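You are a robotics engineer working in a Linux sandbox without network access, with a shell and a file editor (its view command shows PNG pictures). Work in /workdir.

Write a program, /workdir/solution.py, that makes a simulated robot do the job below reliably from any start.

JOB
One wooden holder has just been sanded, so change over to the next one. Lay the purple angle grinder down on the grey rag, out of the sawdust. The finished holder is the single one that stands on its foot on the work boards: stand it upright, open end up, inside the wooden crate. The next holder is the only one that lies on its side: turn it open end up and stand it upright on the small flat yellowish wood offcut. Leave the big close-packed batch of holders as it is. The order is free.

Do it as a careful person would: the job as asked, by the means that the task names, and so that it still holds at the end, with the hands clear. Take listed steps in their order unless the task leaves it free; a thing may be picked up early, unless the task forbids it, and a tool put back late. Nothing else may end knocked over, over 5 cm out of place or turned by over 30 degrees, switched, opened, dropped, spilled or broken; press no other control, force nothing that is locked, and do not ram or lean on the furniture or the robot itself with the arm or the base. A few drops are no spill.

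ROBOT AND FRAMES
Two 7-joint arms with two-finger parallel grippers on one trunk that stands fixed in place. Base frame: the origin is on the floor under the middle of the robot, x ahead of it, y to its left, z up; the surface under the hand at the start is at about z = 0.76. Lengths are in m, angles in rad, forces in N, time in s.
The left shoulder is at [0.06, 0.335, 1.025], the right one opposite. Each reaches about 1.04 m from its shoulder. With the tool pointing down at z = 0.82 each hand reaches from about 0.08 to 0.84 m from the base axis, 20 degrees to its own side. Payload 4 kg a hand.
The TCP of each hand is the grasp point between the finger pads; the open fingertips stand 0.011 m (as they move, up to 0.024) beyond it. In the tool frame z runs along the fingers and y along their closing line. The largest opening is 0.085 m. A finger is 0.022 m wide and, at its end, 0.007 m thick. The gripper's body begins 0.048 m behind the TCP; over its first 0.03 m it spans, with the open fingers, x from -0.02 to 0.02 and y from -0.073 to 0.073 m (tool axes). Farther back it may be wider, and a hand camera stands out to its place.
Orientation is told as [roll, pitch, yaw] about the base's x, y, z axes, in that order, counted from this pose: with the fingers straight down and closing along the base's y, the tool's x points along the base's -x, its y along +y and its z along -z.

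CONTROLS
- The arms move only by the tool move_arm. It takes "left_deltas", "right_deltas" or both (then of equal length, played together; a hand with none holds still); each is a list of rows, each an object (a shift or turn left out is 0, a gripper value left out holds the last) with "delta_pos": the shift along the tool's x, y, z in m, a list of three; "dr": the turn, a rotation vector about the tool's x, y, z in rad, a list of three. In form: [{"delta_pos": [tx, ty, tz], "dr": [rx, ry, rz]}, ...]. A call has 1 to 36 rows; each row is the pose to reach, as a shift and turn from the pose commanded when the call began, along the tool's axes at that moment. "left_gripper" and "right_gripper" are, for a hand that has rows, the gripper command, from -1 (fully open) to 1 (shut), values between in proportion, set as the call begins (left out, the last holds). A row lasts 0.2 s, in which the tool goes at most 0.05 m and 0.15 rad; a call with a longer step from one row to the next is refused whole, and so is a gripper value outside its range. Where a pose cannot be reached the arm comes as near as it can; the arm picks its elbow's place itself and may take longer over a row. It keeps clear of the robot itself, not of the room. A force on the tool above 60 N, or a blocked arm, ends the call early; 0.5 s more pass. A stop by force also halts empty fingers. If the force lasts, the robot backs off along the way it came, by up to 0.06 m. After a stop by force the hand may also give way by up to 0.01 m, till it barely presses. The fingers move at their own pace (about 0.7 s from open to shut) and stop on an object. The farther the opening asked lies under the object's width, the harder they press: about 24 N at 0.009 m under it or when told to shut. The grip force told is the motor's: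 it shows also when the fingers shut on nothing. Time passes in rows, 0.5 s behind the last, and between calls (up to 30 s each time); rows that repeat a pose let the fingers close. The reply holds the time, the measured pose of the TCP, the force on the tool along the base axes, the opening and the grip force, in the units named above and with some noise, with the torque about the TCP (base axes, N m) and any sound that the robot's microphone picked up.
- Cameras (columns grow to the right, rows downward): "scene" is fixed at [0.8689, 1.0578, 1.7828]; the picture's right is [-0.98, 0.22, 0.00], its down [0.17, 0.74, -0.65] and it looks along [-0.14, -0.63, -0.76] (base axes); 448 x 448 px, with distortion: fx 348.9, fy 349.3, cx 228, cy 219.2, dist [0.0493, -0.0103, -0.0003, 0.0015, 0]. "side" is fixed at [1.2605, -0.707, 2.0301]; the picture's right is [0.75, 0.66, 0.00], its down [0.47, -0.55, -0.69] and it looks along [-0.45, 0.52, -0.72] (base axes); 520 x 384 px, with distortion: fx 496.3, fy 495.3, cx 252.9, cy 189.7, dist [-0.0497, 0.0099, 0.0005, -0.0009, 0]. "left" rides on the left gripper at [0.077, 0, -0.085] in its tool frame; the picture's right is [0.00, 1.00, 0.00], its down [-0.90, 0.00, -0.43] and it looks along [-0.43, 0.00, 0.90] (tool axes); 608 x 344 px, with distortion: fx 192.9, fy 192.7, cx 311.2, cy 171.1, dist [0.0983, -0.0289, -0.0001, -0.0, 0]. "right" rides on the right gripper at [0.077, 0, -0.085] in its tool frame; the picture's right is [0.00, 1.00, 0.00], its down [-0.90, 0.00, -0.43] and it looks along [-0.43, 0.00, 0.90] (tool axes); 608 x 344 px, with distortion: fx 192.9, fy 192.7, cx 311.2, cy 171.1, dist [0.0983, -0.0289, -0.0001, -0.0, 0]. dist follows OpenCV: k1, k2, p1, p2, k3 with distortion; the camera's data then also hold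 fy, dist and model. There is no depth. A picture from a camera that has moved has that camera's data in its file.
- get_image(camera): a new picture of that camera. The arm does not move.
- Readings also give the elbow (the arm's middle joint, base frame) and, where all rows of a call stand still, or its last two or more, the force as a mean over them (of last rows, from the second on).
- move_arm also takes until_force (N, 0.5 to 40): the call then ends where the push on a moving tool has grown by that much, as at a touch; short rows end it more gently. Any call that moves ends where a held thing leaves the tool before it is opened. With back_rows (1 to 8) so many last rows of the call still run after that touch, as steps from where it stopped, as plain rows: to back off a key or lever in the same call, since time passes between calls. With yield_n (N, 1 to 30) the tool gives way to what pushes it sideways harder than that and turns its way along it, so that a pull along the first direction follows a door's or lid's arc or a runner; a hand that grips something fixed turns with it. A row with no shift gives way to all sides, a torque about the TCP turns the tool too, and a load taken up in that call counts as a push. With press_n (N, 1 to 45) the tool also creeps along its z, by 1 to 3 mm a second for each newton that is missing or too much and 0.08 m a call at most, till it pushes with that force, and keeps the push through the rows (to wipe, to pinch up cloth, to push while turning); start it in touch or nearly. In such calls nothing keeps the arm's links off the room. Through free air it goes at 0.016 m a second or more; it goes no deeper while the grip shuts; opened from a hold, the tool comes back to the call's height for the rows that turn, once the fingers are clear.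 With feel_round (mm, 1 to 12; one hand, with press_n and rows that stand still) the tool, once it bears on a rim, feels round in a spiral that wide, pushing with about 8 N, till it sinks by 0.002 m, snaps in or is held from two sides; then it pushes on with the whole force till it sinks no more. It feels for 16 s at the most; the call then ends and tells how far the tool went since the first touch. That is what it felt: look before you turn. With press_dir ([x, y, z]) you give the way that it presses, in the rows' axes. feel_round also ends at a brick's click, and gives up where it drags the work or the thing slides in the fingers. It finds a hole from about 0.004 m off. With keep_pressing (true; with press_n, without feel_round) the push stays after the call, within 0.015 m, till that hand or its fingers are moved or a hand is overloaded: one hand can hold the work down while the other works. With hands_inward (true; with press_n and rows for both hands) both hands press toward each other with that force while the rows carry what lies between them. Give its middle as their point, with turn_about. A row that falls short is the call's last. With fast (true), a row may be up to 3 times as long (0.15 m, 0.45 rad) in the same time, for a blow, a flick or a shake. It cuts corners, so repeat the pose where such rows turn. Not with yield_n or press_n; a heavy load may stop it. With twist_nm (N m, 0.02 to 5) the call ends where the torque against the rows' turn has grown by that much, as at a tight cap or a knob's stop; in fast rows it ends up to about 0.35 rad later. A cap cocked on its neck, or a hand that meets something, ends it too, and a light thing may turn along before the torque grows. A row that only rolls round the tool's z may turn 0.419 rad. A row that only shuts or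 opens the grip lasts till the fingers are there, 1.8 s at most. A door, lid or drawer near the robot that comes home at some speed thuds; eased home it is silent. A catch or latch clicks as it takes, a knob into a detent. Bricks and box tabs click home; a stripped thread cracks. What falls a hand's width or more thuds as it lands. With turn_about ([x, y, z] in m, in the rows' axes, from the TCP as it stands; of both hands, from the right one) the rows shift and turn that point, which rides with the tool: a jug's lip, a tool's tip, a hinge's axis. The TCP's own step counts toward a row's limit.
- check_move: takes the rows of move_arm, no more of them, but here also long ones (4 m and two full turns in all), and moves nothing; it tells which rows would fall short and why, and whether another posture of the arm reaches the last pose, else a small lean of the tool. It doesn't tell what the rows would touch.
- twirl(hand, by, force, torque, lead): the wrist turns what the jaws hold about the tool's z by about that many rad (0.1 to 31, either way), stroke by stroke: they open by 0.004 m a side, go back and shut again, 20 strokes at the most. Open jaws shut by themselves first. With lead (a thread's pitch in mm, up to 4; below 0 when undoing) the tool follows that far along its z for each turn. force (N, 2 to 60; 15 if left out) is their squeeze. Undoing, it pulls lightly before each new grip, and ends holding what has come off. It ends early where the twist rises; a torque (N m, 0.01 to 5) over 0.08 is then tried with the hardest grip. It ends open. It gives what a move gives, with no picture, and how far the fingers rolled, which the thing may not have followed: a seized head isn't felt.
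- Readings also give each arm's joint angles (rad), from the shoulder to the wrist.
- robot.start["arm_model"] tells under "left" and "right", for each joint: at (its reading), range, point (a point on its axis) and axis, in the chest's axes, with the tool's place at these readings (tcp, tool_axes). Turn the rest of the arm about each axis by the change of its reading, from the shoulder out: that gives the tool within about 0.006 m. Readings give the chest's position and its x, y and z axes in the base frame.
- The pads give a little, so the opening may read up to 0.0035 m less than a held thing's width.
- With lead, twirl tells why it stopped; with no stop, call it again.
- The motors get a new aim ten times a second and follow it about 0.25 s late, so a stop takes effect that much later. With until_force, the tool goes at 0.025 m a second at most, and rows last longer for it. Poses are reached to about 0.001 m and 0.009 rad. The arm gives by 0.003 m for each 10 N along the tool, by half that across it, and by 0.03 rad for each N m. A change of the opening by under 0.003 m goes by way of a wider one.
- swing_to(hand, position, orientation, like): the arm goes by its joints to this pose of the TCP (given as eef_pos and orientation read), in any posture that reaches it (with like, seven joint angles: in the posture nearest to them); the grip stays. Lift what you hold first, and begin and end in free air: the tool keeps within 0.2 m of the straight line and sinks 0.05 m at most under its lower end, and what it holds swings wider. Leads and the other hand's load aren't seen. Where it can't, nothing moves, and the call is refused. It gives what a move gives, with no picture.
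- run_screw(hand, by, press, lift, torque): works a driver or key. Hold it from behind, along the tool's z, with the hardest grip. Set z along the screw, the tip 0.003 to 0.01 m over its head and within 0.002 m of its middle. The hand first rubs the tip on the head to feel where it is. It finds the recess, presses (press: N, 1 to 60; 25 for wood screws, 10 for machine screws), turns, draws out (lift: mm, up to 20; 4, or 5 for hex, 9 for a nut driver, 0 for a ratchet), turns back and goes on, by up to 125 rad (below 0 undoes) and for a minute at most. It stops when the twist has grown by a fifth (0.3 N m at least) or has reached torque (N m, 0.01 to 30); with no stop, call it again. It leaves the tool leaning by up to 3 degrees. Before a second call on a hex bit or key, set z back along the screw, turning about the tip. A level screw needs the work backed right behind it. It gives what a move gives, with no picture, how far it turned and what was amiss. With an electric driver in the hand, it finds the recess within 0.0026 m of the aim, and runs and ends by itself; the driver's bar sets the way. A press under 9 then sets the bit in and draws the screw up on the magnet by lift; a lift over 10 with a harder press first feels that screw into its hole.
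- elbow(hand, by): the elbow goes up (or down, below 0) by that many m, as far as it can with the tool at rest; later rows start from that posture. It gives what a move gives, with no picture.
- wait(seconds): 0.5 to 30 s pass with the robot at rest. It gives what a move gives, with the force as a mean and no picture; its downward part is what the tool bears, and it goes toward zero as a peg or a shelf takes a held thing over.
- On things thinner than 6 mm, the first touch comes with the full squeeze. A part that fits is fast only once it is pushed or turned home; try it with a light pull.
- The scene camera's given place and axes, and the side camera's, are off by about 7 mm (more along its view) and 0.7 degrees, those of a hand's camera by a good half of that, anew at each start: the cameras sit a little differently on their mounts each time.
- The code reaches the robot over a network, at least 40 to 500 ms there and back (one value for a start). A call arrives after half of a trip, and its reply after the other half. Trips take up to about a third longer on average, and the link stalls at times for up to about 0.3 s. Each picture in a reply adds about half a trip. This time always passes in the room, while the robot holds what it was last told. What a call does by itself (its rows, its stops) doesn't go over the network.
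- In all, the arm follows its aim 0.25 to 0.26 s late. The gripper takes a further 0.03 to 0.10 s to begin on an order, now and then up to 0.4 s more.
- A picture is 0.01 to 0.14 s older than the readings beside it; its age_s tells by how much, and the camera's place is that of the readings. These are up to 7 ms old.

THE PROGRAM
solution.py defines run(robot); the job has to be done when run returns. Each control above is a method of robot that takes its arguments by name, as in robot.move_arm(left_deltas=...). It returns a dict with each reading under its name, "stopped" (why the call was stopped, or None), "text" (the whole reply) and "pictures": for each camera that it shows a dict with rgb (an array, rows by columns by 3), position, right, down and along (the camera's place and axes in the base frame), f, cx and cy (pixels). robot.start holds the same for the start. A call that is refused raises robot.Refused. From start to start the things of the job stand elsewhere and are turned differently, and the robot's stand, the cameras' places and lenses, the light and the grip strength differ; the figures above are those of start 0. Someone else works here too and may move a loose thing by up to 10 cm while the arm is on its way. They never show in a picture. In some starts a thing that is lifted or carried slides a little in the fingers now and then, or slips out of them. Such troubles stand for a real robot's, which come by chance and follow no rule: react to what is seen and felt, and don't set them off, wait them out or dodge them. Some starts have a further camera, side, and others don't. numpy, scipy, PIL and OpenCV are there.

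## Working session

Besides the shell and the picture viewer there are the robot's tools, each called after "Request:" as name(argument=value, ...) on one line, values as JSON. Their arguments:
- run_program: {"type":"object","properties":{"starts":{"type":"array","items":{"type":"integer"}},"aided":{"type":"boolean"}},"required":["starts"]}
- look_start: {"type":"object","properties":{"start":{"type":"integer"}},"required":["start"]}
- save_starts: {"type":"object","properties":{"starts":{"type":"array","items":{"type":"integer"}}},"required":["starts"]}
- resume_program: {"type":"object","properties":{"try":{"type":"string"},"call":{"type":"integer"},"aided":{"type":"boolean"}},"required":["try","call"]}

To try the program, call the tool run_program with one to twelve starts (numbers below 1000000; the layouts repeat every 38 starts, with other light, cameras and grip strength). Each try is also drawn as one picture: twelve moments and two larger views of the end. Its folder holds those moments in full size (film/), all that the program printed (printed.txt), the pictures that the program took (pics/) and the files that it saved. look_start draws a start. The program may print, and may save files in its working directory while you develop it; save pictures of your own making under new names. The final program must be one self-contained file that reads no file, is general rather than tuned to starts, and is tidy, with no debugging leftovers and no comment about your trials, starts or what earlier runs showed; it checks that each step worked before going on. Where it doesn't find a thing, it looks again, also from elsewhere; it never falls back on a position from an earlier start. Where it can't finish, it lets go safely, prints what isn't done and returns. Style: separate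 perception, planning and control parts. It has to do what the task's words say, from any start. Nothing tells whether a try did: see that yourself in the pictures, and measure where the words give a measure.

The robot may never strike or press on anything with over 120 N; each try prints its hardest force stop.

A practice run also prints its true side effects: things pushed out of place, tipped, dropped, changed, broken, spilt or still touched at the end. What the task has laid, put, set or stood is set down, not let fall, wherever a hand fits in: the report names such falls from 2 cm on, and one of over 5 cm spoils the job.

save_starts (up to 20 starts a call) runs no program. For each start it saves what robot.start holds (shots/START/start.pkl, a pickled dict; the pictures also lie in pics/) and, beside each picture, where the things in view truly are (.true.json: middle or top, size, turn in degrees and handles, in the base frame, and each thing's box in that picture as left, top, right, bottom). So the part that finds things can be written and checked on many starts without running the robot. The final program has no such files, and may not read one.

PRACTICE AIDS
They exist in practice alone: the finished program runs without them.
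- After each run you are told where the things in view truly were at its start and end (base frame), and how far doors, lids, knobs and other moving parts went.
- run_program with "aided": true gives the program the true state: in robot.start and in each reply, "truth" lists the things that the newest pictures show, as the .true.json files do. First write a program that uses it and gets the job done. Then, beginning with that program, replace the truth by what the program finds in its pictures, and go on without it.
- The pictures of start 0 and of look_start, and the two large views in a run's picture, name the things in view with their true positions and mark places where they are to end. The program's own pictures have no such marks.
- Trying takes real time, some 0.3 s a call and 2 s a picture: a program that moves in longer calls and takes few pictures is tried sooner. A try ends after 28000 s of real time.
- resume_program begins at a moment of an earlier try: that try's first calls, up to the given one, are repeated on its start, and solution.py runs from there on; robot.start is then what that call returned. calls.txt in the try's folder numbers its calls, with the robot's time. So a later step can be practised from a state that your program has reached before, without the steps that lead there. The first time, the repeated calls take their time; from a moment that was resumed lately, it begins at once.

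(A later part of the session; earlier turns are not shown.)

```bash
cd /workdir && ls && wc -l src/*.py dev/*.py && cat build.sh && cat src/10_base.py src/20_view.py
```

```text
__pycache__
build.sh
dev
pics
runs
shots
solution.py
src
start0
   200 src/10_base.py
   237 src/20_view.py
   269 src/30_models.py
   146 src/40_colour.py
   317 src/50_plan.py
   164 src/52_holder.py
    54 src/54_crate.py
    90 src/56_grinder.py
   142 src/60_arm.py
   123 src/70_look.py
   196 src/75_handling.py
   125 src/80_job.py
    19 dev/cam.py
    42 dev/collect.py
    25 dev/exp1.py
    53 dev/lib.py
    17 dev/meas.py
    71 dev/rec.py
    11 dev/sheet.py
    17 dev/summ.py
    13 dev/summ2.py
    13 dev/t_cal.py
    23 dev/t_col.py
     9 dev/t_find.py
    18 dev/t_find2.py
    18 dev/t_held.py
    18 dev/t_off.py
    28 dev/t_plan.py
    11 dev/t_rag.py
  2469 total
#!/bin/bash
# build.sh [extra files]: concatenates the parts into solution.py
cd /workdir; cat src/*.py "$@" > solution.py; python3 -m py_compile solution.py && wc -l solution.py
"""Change-over at a sanding bench.

The finished holder goes upright into the crate, the lying holder upright onto
the offcut, and the angle grinder onto the rag.

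Parts: shapes and frames, perception, planning, control, and the job itself.
Lengths are in metres and angles in radians, in the robot's base frame.
"""
import copy
import itertools
from dataclasses import dataclass, replace
from functools import cached_property

import cv2
import numpy as np
from scipy.optimize import least_squares
from scipy.spatial.transform import Rotation, Slerp

# =============================================================================
# Shapes and frames
# =============================================================================

UP = np.array([0.0, 0.0, 1.0])
deg = np.radians

HOLDER_HALF = 0.059            # half the length, from the middle to foot or mouth
HOLDER_FOOT = 0.029            # half the width at the foot
HOLDER_MOUTH = 0.035           # half the width at the mouth
HOLDER_WALL = 0.005
HOLDER_FLOOR = -0.044          # the inner floor, along the axis
HOLDER_GROOVES = (-0.034, -0.018, 0.018, 0.034)    # pale rings, along the axis
STANCES = ("standing", "lying", "inverted")
HOLDER_TAPER = np.arctan((HOLDER_MOUTH - HOLDER_FOOT) / (2 * HOLDER_HALF))

CRATE_HALF = np.array([0.20, 0.15])
CRATE_HEIGHT = 0.21
CRATE_WALL = 0.012
CRATE_POST = 0.025
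CRATE_FLOOR = 0.012

OFFCUT_HEIGHT = 0.022
OFFCUT_OUTLINE = np.array([(-45, 17), (-3, 44), (35, 39), (41, 11), (37, -28), (-2, -39), (-38, -27)]) / 1000

# The grinder's x runs along its body towards the head, its y towards the sanding pad.
GRINDER_RADIUS = 0.030
GRINDER_TAIL, GRINDER_SEAM, GRINDER_NECK, GRINDER_NOSE = -0.122, -0.027, 0.090, 0.153
GRINDER_PAD = np.array([0.122, 0.058, 0.0])
GRINDER_PAD_RADIUS = 0.055
GRINDER_LYING_HEIGHT = 0.034   # of its axis

MAX_OPENING = 0.085

NAMES = {"finished": "finished holder", "next": "next holder", "grinder": "grinder", "crate": "crate",
         "offcut": "offcut"}


class Trouble(Exception):
    """A step did not work out; the job decides whether to try it again."""


class NoPlan(Trouble):
    """A step cannot be done as things stand."""


def unit(v):
    return np.asarray(v, float) / np.linalg.norm(v)


def wrap(angle, period=2 * np.pi):
    return (angle + period / 2) % period - period / 2


def level(heading):
    """The horizontal unit vector with this heading."""
    return np.array([np.cos(heading), np.sin(heading), 0.0])


def heading_of(v):
    return np.arctan2(v[..., 1], v[..., 0])


def gap(a, b):
    """The horizontal distance between two points."""
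    return np.linalg.norm(np.asarray(a)[..., :2] - np.asarray(b)[..., :2], axis=-1)


def turn(rotvec):
    return cv2.Rodrigues(np.asarray(rotvec, float))[0]


def rotvec_of(R):
    return Rotation.from_matrix(R).as_rotvec()


class Pose:
    """A rigid frame, or an array of them: the columns of R are the axes, p is the origin."""

    def __init__(self, p=(0.0, 0.0, 0.0), R=np.eye(3)):
        self.p = np.array(p, float)
        self.R = np.array(np.broadcast_to(R, self.p.shape + (3,)), float)

    @classmethod
    def stack(cls, poses):
        return cls([pose.p for pose in poses], [pose.R for pose in poses])

    def __getitem__(self, index):
        return Pose(self.p[index], self.R[index])

    def __len__(self):
        return len(self.p)

    def __matmul__(self, other):
        return Pose(self.p + (self.R @ other.p[..., None])[..., 0], self.R @ other.R)

    def inverse(self):
        return Pose(-self.R.T @ self.p, self.R.T)

    def place(self, points):
        """Points of this frame in the base frame."""
        origin = self.p if self.p.ndim == 1 else self.p[..., None, :]
        return np.asarray(points) @ np.swapaxes(self.R, -1, -2) + origin

    def local(self, points):
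        return (np.asarray(points) - self.p) @ self.R

    def shifted(self, by):
        return Pose(self.p + by, self.R)

    def backed(self, distance):
        return self.shifted(-distance * self.z)

    def spun(self, angle):
        """Turned about the vertical through its origin."""
        return Pose(self.p, turn(angle * UP) @ self.R)

    @property
    def z(self):
        return self.R[..., 2]

    @property
    def yaw(self):
        return heading_of(self.R[..., 0])


def flat_pose(x, y, z, yaw):
    return Pose((x, y, z), turn(yaw * UP))


def tool_axes(heading, lean, roll=0.0):
    """A tool that points down, leaning towards a heading, with its camera on top."""
    z = np.sin(lean) * level(heading) - np.cos(lean) * UP
    x = np.cos(lean) * level(heading) + np.sin(lean) * UP
    return np.column_stack([x, np.cross(z, x), z]) @ turn(roll * UP)


def in_crate(crate, points):
    return np.all(np.abs(crate.local(points)[..., :2]) < CRATE_HALF, -1)


def holder_width(along):
    """Half the holder's width at this distance from its middle towards the mouth."""
    return (HOLDER_FOOT + HOLDER_MOUTH) / 2 + along * np.tan(HOLDER_TAPER)


def holder_pose(stance, x, y, yaw, ground):
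    """A holder at rest; its z runs from foot to mouth. Lying, yaw is the heading of z."""
    if stance == "standing":
        return flat_pose(x, y, ground + HOLDER_HALF, yaw)
    if stance == "inverted":
        return Pose((x, y, ground + HOLDER_HALF), turn(yaw * UP) @ turn([np.pi, 0, 0]))
    return Pose((x, y, ground + holder_width(0.0)),
                turn(yaw * UP) @ turn([0, np.pi / 2 - HOLDER_TAPER, 0]))


def stance_of(pose):
    return "standing" if pose.z[2] > 0.7 else "inverted" if pose.z[2] < -0.7 else "lying"


def hand_balls(opening):
    """The hand and wrist as balls (x, y, z, radius) in the tool frame."""
    half = opening / 2
    tip = 0.011 + 0.013 * (1 - (opening / MAX_OPENING) ** 2)
    balls = []
    for sx, sy in itertools.product((-1, 1), repeat=2):
        for back in (0.004, 0.014, 0.024, 0.034):
            balls.append((sx * 0.007, sy * (half + 0.004), tip - back, 0.004))
        balls += [(sx * 0.005, sy * (half + 0.009), tip - 0.044, 0.010),
                  (sx * 0.005, sy * (half + 0.018), tip - 0.060, 0.013),
                  (sx * 0.006, sy * (half * 0.6 + 0.012), -0.056, 0.013),
                  (sx * 0.005, sy * (half * 0.3 + 0.044), -0.082, 0.015)]
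    balls += [(0.0, y, -0.069, 0.021) for y in (-0.02, 0.0, 0.02)]
    balls += [(0.026 * np.cos(a), 0.026 * np.sin(a), -0.092, 0.012)
              for a in np.arange(12) * np.pi / 6]
    balls += [(0.0, 0.0, z, 0.040) for z in np.arange(-0.12, -0.27, -0.02)]
    balls += [(0.0, 0.0, -0.31, 0.065)]
    return np.array(balls)


CAMERA_BALLS = np.array([(x, y, z, 0.02) for y in (-0.028, 0.0, 0.028)
                         for x, z in ((0.088, -0.100), (0.07, -0.118), (0.05, -0.135))])


# =============================================================================
# Perception: cameras
# =============================================================================

BENCH = ((0.20, 1.30), (-0.30, 1.10))     # the x and y range that is searched
BENCH_HEIGHTS = np.arange(0.745, 0.815, 0.005)
CAMERA_IN_TOOL = Pose((0.077, 0.0, -0.085),
                      np.column_stack([(0, 1, 0), unit((-0.903, 0, -0.429)), unit((-0.429, 0, 0.903))]))
# Log RGB to brightness, blue against red, and green against both; colour edges count more.
EDGE_COLOURS = np.array([[1 / 3, -1.0, -1.5], [1 / 3, 0.0, 3.0], [1 / 3, 1.0, -1.5]], np.float32)


def blur(image, sigma):
    return cv2.GaussianBlur(image, (0, 0), sigma)


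def sample(image, pixels):
    """Bilinear look-up of an array (..., 2) of pixel places."""
    shape = pixels.shape[:-1]
    flat = pixels.reshape(-1, 2).astype(np.float32)
    count = len(flat)
    flat = np.pad(flat, ((0, -count % 256), (0, 0))).reshape(-1, 256, 2)
    values = cv2.remap(image, flat, None, cv2.INTER_LINEAR)
    return values.reshape((-1,) + image.shape[2:])[:count].reshape(shape + image.shape[2:])


def line_features(channels):
    """Per pixel: the structure tensor (for edges) and the curvature of paleness (for grooves)."""
    gx, gy = (cv2.Sobel(channels, -1, *order, scale=1 / 8) for order in ((1, 0), (0, 1)))
    pale = blur(channels[..., 0] + 0.5 * channels[..., 1], 0.8)
    bends = [cv2.Sobel(pale, -1, *order, scale=-1 / 4) for order in ((2, 0), (1, 1), (0, 2))]
    tensor = [cv2.transform(product, np.ones((1, 3))) for product in (gx * gx, gx * gy, gy * gy)]
    return np.stack(tensor, -1), np.stack(bends, -1)


def line_response(features, nx, ny, groove):
    """0 to 1 for an edge or a pale groove that runs across the direction (nx, ny)."""
    xx, xy, yy = np.moveaxis(features, -1, 0)
    across = xx * (nx * nx) + xy * (2 * nx * ny) + yy * (ny * ny)
    along = xx + yy - across
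    if groove:
        strength = np.maximum(across - np.abs(along), -0.01)
        return strength / (np.abs(strength) + 0.02)
    strength = np.maximum(np.sqrt(np.maximum(across, 0)) - 1.5 * np.sqrt(np.maximum(along, 0)), 0)
    return strength / (strength + 0.04)


class Grid:
    """A level raster in the base frame: rows run along x, columns along y."""

    def __init__(self, xs, ys, step):
        self.step = step
        self.xs, self.ys = np.arange(*xs, step), np.arange(*ys, step)

    @classmethod
    def around(cls, centre, reach, step):
        return cls((centre[0] - reach, centre[0] + reach), (centre[1] - reach, centre[1] + reach), step)

    def points(self, z):
        x, y = np.meshgrid(self.xs, self.ys, indexing="ij")
        return np.stack([x, y, np.full_like(x, z)], -1)

    def at(self, row, column):
        return np.stack([self.xs[0] + self.step * np.asarray(row),
                         self.ys[0] + self.step * np.asarray(column)], -1)


def hidden_by(crate, eye, points):
    """Whether the crate's walls lie between the eye and these points."""
    eye, points = crate.local(eye), crate.local(points)
    sight = eye - points
    sight[np.abs(sight) < 1e-9] = 1e-9
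    low, high = np.r_[-CRATE_HALF, 0.0], np.r_[CRATE_HALF, CRATE_HEIGHT]
    a, b = (low - points) / sight, (high - points) / sight
    enter, leave = np.minimum(a, b).max(-1), np.maximum(a, b).min(-1)
    leaves_by_top = np.isclose(leave, b[..., 2])
    return (enter < leave) & (leave > 0) & (enter < 1) & ~((enter < 0) & leaves_by_top)


class View:
    """One picture with its camera. `hand` are the balls of the hand that carries the camera."""

    def __init__(self, picture, hand=None):
        self.rgb = np.asarray(picture["rgb"], np.float32)
        self.given = Pose(picture["position"], np.column_stack(
            [picture["right"], picture["down"], picture["along"]]))
        self.pose = self.given
        self.focal = np.array([picture["f"], picture.get("fy", picture["f"])])
        self.centre = np.array([picture["cx"], picture["cy"]])
        self.dist = np.asarray(picture.get("dist", np.zeros(5)), float)
        self.free = np.zeros(self.rgb.shape[:2], np.float32)
        self.free[3:-3, 3:-3] = 1
        if hand is not None:
            self._mask_hand(hand)
        self.log = np.log(blur(self.rgb, 0.6) + 12)
        self.channels = self.log @ EDGE_COLOURS
        self.lines = line_features(self.channels)

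    @cached_property
    def coarse(self):
        """The same view at half the resolution, in which lines are found from farther off."""
        view = copy.copy(self)
        view.free, view.channels = (cv2.resize(image, None, fx=0.5, fy=0.5, interpolation=cv2.INTER_AREA)
                                    for image in (self.free, blur(self.channels, 1.0)))
        view.focal, view.centre = self.focal / 2, (self.centre - 0.5) / 2
        view.lines = line_features(view.channels)
        return view

    @cached_property
    def grinder_colours(self):
        return grinder_colours(self)

    def _mask_hand(self, balls):
        rays = self._rays(np.stack(np.meshgrid(*map(np.arange, self.free.shape[::-1])), -1)[::2, ::2])
        rays /= np.linalg.norm(rays, axis=-1, keepdims=True)
        hidden = np.zeros(rays.shape[:2], bool)
        for centre, radius in zip(CAMERA_IN_TOOL.local(balls[:, :3]), balls[:, 3] + 0.007):
            if centre[2] > 0:
                hidden |= rays @ centre > np.sqrt(centre @ centre - radius ** 2)
        self.free *= 1 - cv2.resize(hidden.astype(np.float32), self.free.shape[::-1])

    def _rays(self, pixels):
        bent = (np.asarray(pixels, float) - self.centre) / self.focal
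        xy = bent
        for _ in range(12):
            xy = xy + 0.8 * (bent - self._bend(xy))
        return np.concatenate([xy, np.ones_like(xy[..., :1])], -1)

    def _bend(self, xy):
        k1, k2, p1, p2, k3 = self.dist.tolist()
        x, y = xy[..., 0], xy[..., 1]
        r2 = np.minimum(x * x + y * y, 3.2)
        gain = 1 + r2 * (k1 + r2 * (k2 + r2 * k3))
        return np.stack([x * gain + 2 * p1 * x * y + p2 * (r2 + 2 * x * x),
                         y * gain + 2 * p2 * x * y + p1 * (r2 + 2 * y * y)], -1)

    def project(self, points):
        q = self.pose.local(points).astype(np.float32)
        xy = np.clip(q[..., :2] / np.maximum(q[..., 2:], 1e-4), -4, 4)
        pixels = self._bend(xy) * self.focal.astype(np.float32) + self.centre.astype(np.float32)
        pixels[q[..., 2] < 0.01] = -100
        return pixels

    def sees(self, points, pixels, crate=None):
        """A weight for each point: 0 where it is hidden, and less for a far one than for a near one."""
        weight = sample(self.free, pixels) * np.minimum(1, 0.35 / np.linalg.norm(points - self.pose.p, axis=-1))
        return weight if crate is None else weight * ~hidden_by(crate, self.pose.p, points)

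    def top_down(self, image, grid, z, crate=None, slant=1.3):
        """The image laid onto the level plane at z, and where that is in view at no more than this slant."""
        points = grid.points(z)
        pixels = self.project(points)
        valid = (sample(self.free, pixels) > 0.99) & (gap(points, self.pose.p) < slant * (self.pose.p[2] - z))
        if crate is not None:
            valid[valid] = ~hidden_by(crate, self.pose.p, points[valid])
        return sample(image, pixels), valid


def board_texture(view, grid, z, crate=None):
    grey, valid = view.top_down(view.log[..., 1], grid, z, crate)
    weight = valid.astype(np.float32)
    grain = blur(grey, 1.0) - blur(grey * weight, 6.0) / np.maximum(blur(weight, 6.0), 1e-3)
    return np.tanh(grain / 0.06), valid


def rough_bench_height(views):
    """The height at which the views agree best on the grain of the boards."""
    grid = Grid(*BENCH, 0.005)
    agreement = []
    for z in BENCH_HEIGHTS:
        layers = np.array([np.multiply(*board_texture(view, grid, z)) for view in views])
        agreement.append(np.sum(layers.sum(0) ** 2) / np.sum(layers ** 2))
    return float(BENCH_HEIGHTS[np.argmax(agreement)])


def match_boards(views, z, search):
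    """Patches of the boards found in two views: (view, view, place in the one, in the other)."""
    grid, half = Grid(*BENCH, 0.002), 16
    layers = [board_texture(view, grid, z) for view in views]
    outer = half + search
    whole = [cv2.erode(valid.astype(np.uint8), np.ones((2 * half + 7,) * 2), borderValue=0) > 0
             for _, valid in layers]
    matches = []
    for a, b in itertools.combinations(range(len(views)), 2):
        both = (whole[a] & whole[b])[outer:-outer:half, outer:-outer:half]
        found = []
        for row, column in np.argwhere(both) * half + outer:
            patch = layers[a][0][row - half:row + half + 1, column - half:column + half + 1]
            area = layers[b][0][row - outer:row + outer + 1, column - outer:column + outer + 1]
            fit = cv2.matchTemplate(area, patch, cv2.TM_CCOEFF_NORMED)
            r, c = np.unravel_index(np.argmax(fit), fit.shape)
            if fit[r, c] < 0.7 or min(r, c) == 0 or max(r, c) == 2 * search:
                continue
            peak = fit[r - 1:r + 2, c - 1:c + 2]
            mixed = (peak[0, 0] + peak[2, 2] - peak[0, 2] - peak[2, 0]) / 4
            bend = -np.array([[peak[0, 1] + peak[2, 1] - 2 * peak[1, 1], mixed],
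                              [mixed, peak[1, 0] + peak[1, 2] - 2 * peak[1, 1]]])
            if np.linalg.eigvalsh(bend)[0] < 0.015:
                continue
            step = np.linalg.solve(bend, [(peak[2, 1] - peak[0, 1]) / 2, (peak[1, 2] - peak[1, 0]) / 2])
            found.append((row, column, row + r - search + step[0], column + c - search + step[1]))
        if found:
            found = np.array(found).T
            rays = [view.pose.local(np.column_stack([grid.at(*place), np.full(found.shape[1], z)]))
                    for view, place in ((views[a], found[:2]), (views[b], found[2:]))]
            matches.append((views[a], views[b], *rays))
    return matches


def calibrate(views):
    """Finds how the hand's camera really sits on its mount, and the height of the boards.

    Both follow from making the grain of the boards coincide in all views."""
    def mount_of(v):
        return Pose(v[:3], turn(v[3:6]))

    def on_boards(view, rays, v):
        camera = view.given @ mount_of(v)
        rays = rays @ camera.R.T
        return camera.p[:2] + rays[:, :2] * ((v[6] - camera.p[2]) / rays[:, 2:])

    def misfit(v, matches):
        gaps = [(on_boards(a, rays_a, v) - on_boards(b, rays_b, v)).ravel() / 0.001
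                for a, b, rays_a, rays_b in matches]
        return np.concatenate(gaps + [v[:3] / 0.003, v[3:6] / 0.006])

    v = np.r_[np.zeros(6), rough_bench_height(views)]
    for search, softness in ((8, 2.0), (3, 0.6)):
        matches = match_boards(views, v[6], search)
        if sum(len(match[2]) for match in matches) < 40:
            raise Trouble("too little of the boards is in view")
        v = least_squares(misfit, v, args=(matches,), loss="cauchy", f_scale=softness, x_scale=0.003).x
        for view in views:
            view.pose = view.given @ mount_of(v)
    return mount_of(v), float(v[6])
```

```bash
cd /workdir && cat src/30_models.py
```

```text
# =============================================================================
# Perception: holders, crate and offcut, by fitting their lines
# =============================================================================

@dataclass
class Sighting:
    pose: Pose
    score: float


class Model:
    """The look of a thing; subclasses tell how well a view bears out each of some poses."""

    doubt = 0.0    # a weight of silent evidence, so that poses of which little is seen score low

    def evidence(self, view, poses, crate):
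        """For each pose: the weighted response of the model's points, and their summed weight."""
        raise NotImplementedError

    def score(self, views, poses, crate=None):
        response, weight = np.sum([self.evidence(view, poses, crate) for view in views], 0)
        return response / (weight + self.doubt)

    def climb(self, views, pose_of, start, steps, crate=None, rounds=4):
        """Climbs the score over the parameters of pose_of, with ever finer steps."""
        offsets = np.array(list(itertools.product((0, -1, 1), repeat=len(start))))
        best, steps = np.array(start, float), np.array(steps, float)
        for _ in range(rounds):
            for _ in range(4):
                trials = best + offsets * steps
                scores = self.score(views, Pose.stack([pose_of(*trial) for trial in trials]), crate)
                best = trials[np.argmax(scores)]
                if np.argmax(scores) == 0:
                    break
            steps /= 2
        return best, float(scores.max())

    def refine(self, views, pose_of, start, steps, crate=None, rounds=4):
        best, score = self.climb(views, pose_of, start, steps, crate, rounds)
        return Sighting(pose_of(*best), score)

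    def lattice(self, views, pose_of, steps, counts, crate=None):
        """Parameters so many steps to either side of zero, the best scoring first."""
        trials = np.array(list(itertools.product(*(range(-n, n + 1) for n in counts)))) * steps
        scores = np.concatenate([self.score(views, Pose.stack([pose_of(*trial) for trial in part]), crate)
                                 for part in np.array_split(trials, 1 + len(trials) // 300)])
        return trials[np.argsort(-scores)]

    def track(self, views, pose, crate=None):
        """The thing, if it still rests within a few millimetres and degrees of this pose."""
        def pose_of(x, y, spin):
            return pose.spun(spin).shifted((x, y, 0))

        steps = np.array([0.002, 0.002, 0.02 if self is CRATE_WIRES else 0.06])
        return self.refine(views, pose_of, self.lattice(views, pose_of, steps, (4, 4, 2), crate)[0], steps / 2, crate, 3)


class Wireframe(Model):
    """Points on the lines of a thing. A point shows if one of its two faces is turned to the camera."""

    def __init__(self, lines, spacing):
        rows = []
        for start, end, face, other_face, groove in lines:
            start, end = np.array(start, float), np.array(end, float)
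            count = max(1, int(np.linalg.norm(end - start) / spacing))
            rows += [(start + (end - start) * (i + 0.5) / count, unit(end - start), face, other_face, groove)
                     for i in range(count)]
        self.points, self.tangents, self.faces, self.other_faces, self.groove = map(np.array, zip(*rows))
        self.doubt = 0.06 * len(self.points)

    def evidence(self, view, poses, crate):
        points = poses.place(self.points)
        sight = (view.pose.p - points) @ poses.R
        distance = np.linalg.norm(sight, axis=-1)
        facing = np.maximum(np.sum(self.faces * sight, -1), np.sum(self.other_faces * sight, -1)) / distance
        pixels = view.project(points)
        weight = np.clip((facing - 0.1 * self.groove) / 0.15, 0, 1) * view.sees(points, pixels, crate)
        weight *= self.unhidden(sight)
        run = view.project(poses.place(self.points + 0.002 * self.tangents)) - pixels
        run /= np.linalg.norm(run, axis=-1, keepdims=True) + 1e-9
        response = np.empty_like(weight)
        for groove in set(self.groove.tolist()):
            of = self.groove == groove
            response[:, of] = line_response(sample(view.lines[groove], pixels[:, of]),
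                                            -run[:, of, 1], run[:, of, 0], groove)
        return np.sum(response * weight, 1), np.sum(weight, 1)

    def unhidden(self, sight):
        """Which points the thing itself does not hide, given the lines of sight in its frame."""
        return 1.0


class HolderWireframe(Wireframe):
    def unhidden(self, sight):
        below_rim = HOLDER_HALF - 0.005 - self.points[:, 2]
        within = (below_rim > 0.004) & (np.abs(self.points[:, :2]).max(1) < holder_width(self.points[:, 2]) - 0.002)
        at_rim = self.points[:, :2] + sight[..., :2] * (below_rim / np.maximum(sight[..., 2], 1e-6))[..., None]
        return ~within | (np.abs(at_rim).max(-1) < HOLDER_MOUTH - HOLDER_WALL)


def holder_lines():
    lines = []
    for quarter in range(4):
        out, across = level(quarter * np.pi / 2), level((quarter + 1) * np.pi / 2)

        def at(side, along, inset=0.0):
            return (out + side * across) * (holder_width(along) - inset) + along * UP

        lines.append((at(1, -HOLDER_HALF), at(1, HOLDER_HALF), out, across, False))
        lines += [(at(-1, along), at(1, along), out, out, True) for along in HOLDER_GROOVES]
        floor = [at(side, HOLDER_FLOOR, HOLDER_WALL) for side in (-1, 1)]
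        lines += [(*floor, UP, UP, False), (floor[1], at(1, HOLDER_HALF - 0.01, HOLDER_WALL), UP, UP, False)]
        rim = [(side, HOLDER_HALF - dip) for side, dip in ((-1, 0.0), (-0.4, 0.006), (0.4, 0.006), (1, 0.0))]
        for a, b in zip(rim, rim[1:]):
            lines.append((at(*a), at(*b), out, UP, False))
            lines.append((at(*a, HOLDER_WALL), at(*b, HOLDER_WALL), UP, UP, False))
        foot = [(side, rise - HOLDER_HALF) for side, rise in
                ((-1, 0), (-0.48, 0), (-0.4, 0.008), (0.4, 0.008), (0.48, 0), (1, 0))]
        lines += [(at(*a), at(*b), out, -UP, False) for a, b in zip(foot, foot[1:])]
    return lines


def crate_lines():
    lines = []
    for quarter in range(4):
        out, across = level(quarter * np.pi / 2), level((quarter + 1) * np.pi / 2)
        depth, length = CRATE_HALF[quarter % 2], CRATE_HALF[1 - quarter % 2]
        top = CRATE_HEIGHT * UP
        for reach, half in ((depth, length), (depth - CRATE_WALL, length - CRATE_WALL - CRATE_POST)):
            lines.append((reach * out - half * across + top, reach * out + half * across + top, UP, UP, False))
        corner = depth * out + length * across
        lines.append((corner, corner + top, out, across, False))
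    return lines


OFFCUT_SIDES = list(zip(OFFCUT_OUTLINE, np.roll(OFFCUT_OUTLINE, 1, 0)))
OFFCUT_WIRES = Wireframe([((*a, OFFCUT_HEIGHT), (*b, OFFCUT_HEIGHT), UP, UP, False) for a, b in OFFCUT_SIDES], 0.005)
HOLDER_WIRES = HolderWireframe(holder_lines(), 0.005)
CRATE_WIRES = Wireframe(crate_lines(), 0.015)


def level_line_maps(views, grid, z, groove, crate=None, directions=18):
    """For each direction, how well the views show a level line at height z through each cell."""
    total = np.zeros((directions, len(grid.xs), len(grid.ys)), np.float32)
    count = np.zeros(total.shape[1:], np.float32)
    for view in views:
        channels, valid = view.top_down(view.channels, grid, z, crate, 2.5)
        features = line_features(blur(channels, 0.5))[groove][valid]
        for k in range(directions):
            angle = np.pi * k / directions
            total[k][valid] += line_response(features, -np.cos(angle), np.sin(angle), groove)
        count += valid
    return total / (count + 0.4)


def scan(layers, grid, yaws, keep):
    """The best (x, y, yaw) for level lines laid over line maps: layers are (maps, [(start, end), ...])."""
    shape = (len(grid.xs), len(grid.ys))
    pad = int(0.26 / grid.step)
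    layers = [(np.pad(maps, ((0, 0), (pad, pad), (pad, pad))), lines) for maps, lines in layers]
    best, best_yaw = np.zeros(shape, np.float32), np.zeros(shape)
    for yaw in yaws:
        spin = turn(yaw * UP)[:2, :2]
        total = np.zeros(shape, np.float32)
        for maps, lines in layers:
            for start, end in np.array(lines) @ spin.T:
                layer = maps[int(round(heading_of(end - start) / np.pi * len(maps))) % len(maps)]
                for share in (np.arange(10) + 0.5) / 10:
                    row, column = np.round((start + share * (end - start)) / grid.step).astype(int) + pad
                    total += layer[row:row + shape[0], column:column + shape[1]]
        best_yaw[total > best] = yaw
        best = np.maximum(best, total)
    peaks = np.argwhere(best >= cv2.dilate(best, np.ones((7, 7))))
    peaks = peaks[np.argsort(-best[tuple(peaks.T)])[:keep]]
    return [(*grid.at(row, column), best_yaw[row, column]) for row, column in peaks]


def rectangle(half_x, half_y):
    corners = [(half_x, half_y), (-half_x, half_y), (-half_x, -half_y), (half_x, -half_y)]
    return list(zip(corners, corners[1:] + corners[:1]))


def search_grid(near, margin, step):
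    return Grid(*BENCH, step) if near is None else Grid.around(near, margin, step)


def find_crate(views, ground, near=None):
    """The crate's frame, with its origin under the middle of its floor."""
    grid = search_grid(near, 0.40, 0.004)
    maps = level_line_maps(views, grid, ground + CRATE_HEIGHT, False)
    lines = rectangle(*CRATE_HALF) + rectangle(*(CRATE_HALF - CRATE_WALL))
    found = [CRATE_WIRES.refine(views, lambda x, y, yaw: flat_pose(x, y, ground, yaw), start,
                                (0.003, 0.003, 0.015))
             for start in scan([(maps, lines)], grid, deg(np.arange(0, 180, 2)), 5)]
    return max(found, key=lambda sighting: sighting.score)


def find_holders(views, ground, stance, near=None, crate=None, keep=8):
    """Candidate holders in one stance, the best first."""
    grid = search_grid(near, 0.20, 0.0025)

    def maps(height, groove):
        return level_line_maps(views, grid, ground + height, groove, crate)

    if stance == "lying":
        side = holder_width(0.0)
        grooves = [((along, -side), (along, side)) for along in HOLDER_GROOVES]
        layers = [(maps(2 * side, True), grooves), (maps(2 * side, False), rectangle(HOLDER_HALF - 0.003, side))]
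        starts = scan(layers, grid, deg(np.arange(0, 180, 7.5)), keep)
        starts += [(x, y, yaw + np.pi) for x, y, yaw in starts]
    else:
        top = HOLDER_MOUTH if stance == "standing" else HOLDER_FOOT
        lines = rectangle(top, top) + rectangle(top - HOLDER_WALL, top - HOLDER_WALL)
        starts = scan([(maps(2 * HOLDER_HALF - 0.004, False), lines)], grid, deg(np.arange(0, 90, 7.5)), keep)

    def pose_of(x, y, yaw):
        return holder_pose(stance, x, y, yaw, ground)

    found = [HOLDER_WIRES.refine(views, pose_of, start, (0.002, 0.002, 0.06), crate, 3) for start in starts]
    return sorted(found, key=lambda sighting: -sighting.score)


def find_offcut(views, ground, near=None, crate=None):
    """The offcut's frame on the boards: a seven-sided outline that is paler than what lies round it."""
    grid = search_grid(near, 0.20, 0.0025)
    top = ground + OFFCUT_HEIGHT
    maps = level_line_maps(views, grid, top, False, crate)
    found = []
    for start in scan([(maps, OFFCUT_SIDES)], grid, deg(np.arange(0, 360, 8)), 6):
        for extra in deg((0, 90, 180, 270)):
            found.append(OFFCUT_WIRES.refine(views, lambda x, y, yaw: flat_pose(x, y, ground, yaw),
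                                             np.add(start, (0, 0, extra)), (0.002, 0.002, 0.08), crate, 3))
    for sighting in found:
        sighting.score *= outline_paleness(views, sighting.pose, crate)
    return max(found, key=lambda sighting: sighting.score)


def outline_paleness(views, offcut, crate):
    """The share of the offcut's outline along which it is paler inside than outside."""
    outline = OFFCUT_WIRES.points
    paler, seen = 0.0, 1.0
    for view in views:
        inner, outer = (offcut.place(outline * (scale, scale, 1)) for scale in (0.85, 1.15))
        pixels = view.project(np.array([inner, outer]))
        weight = view.sees(outer, pixels[1], crate)
        paler += weight @ np.clip(np.subtract(*sample(view.channels, pixels)[..., 0]) / 0.06, 0, 1)
        seen += weight.sum()
    return paler / seen


def find_held_holder(view, tool, holder):
    """The holder between the pads, along which it may have slid and turned from the expected pose."""
    in_tool = tool.inverse() @ holder

    def pose_of(x, z, pivot, y=0.0):
        return tool @ Pose((x, y, z), turn([0, pivot, 0])) @ in_tool

    def fitted(start):
        steps = np.array([0.002, 0.002, 0.04, 0.001])
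        rough, score = HOLDER_WIRES.climb([view.coarse], pose_of, [*start, 0.0], steps, rounds=2)
        fine = HOLDER_WIRES.refine([view], pose_of, rough, steps / 4, rounds=2)
        return Sighting(fine.pose, (score + fine.score) / 2)

    unmoved = fitted(np.zeros(3))
    moved = max(map(fitted, HOLDER_WIRES.lattice([view.coarse], pose_of, (0.004, 0.004, 0.1), (6, 6, 7))[:3]),
                key=lambda sighting: sighting.score)
    return moved if moved.score > 1.1 * unmoved.score else unmoved
```

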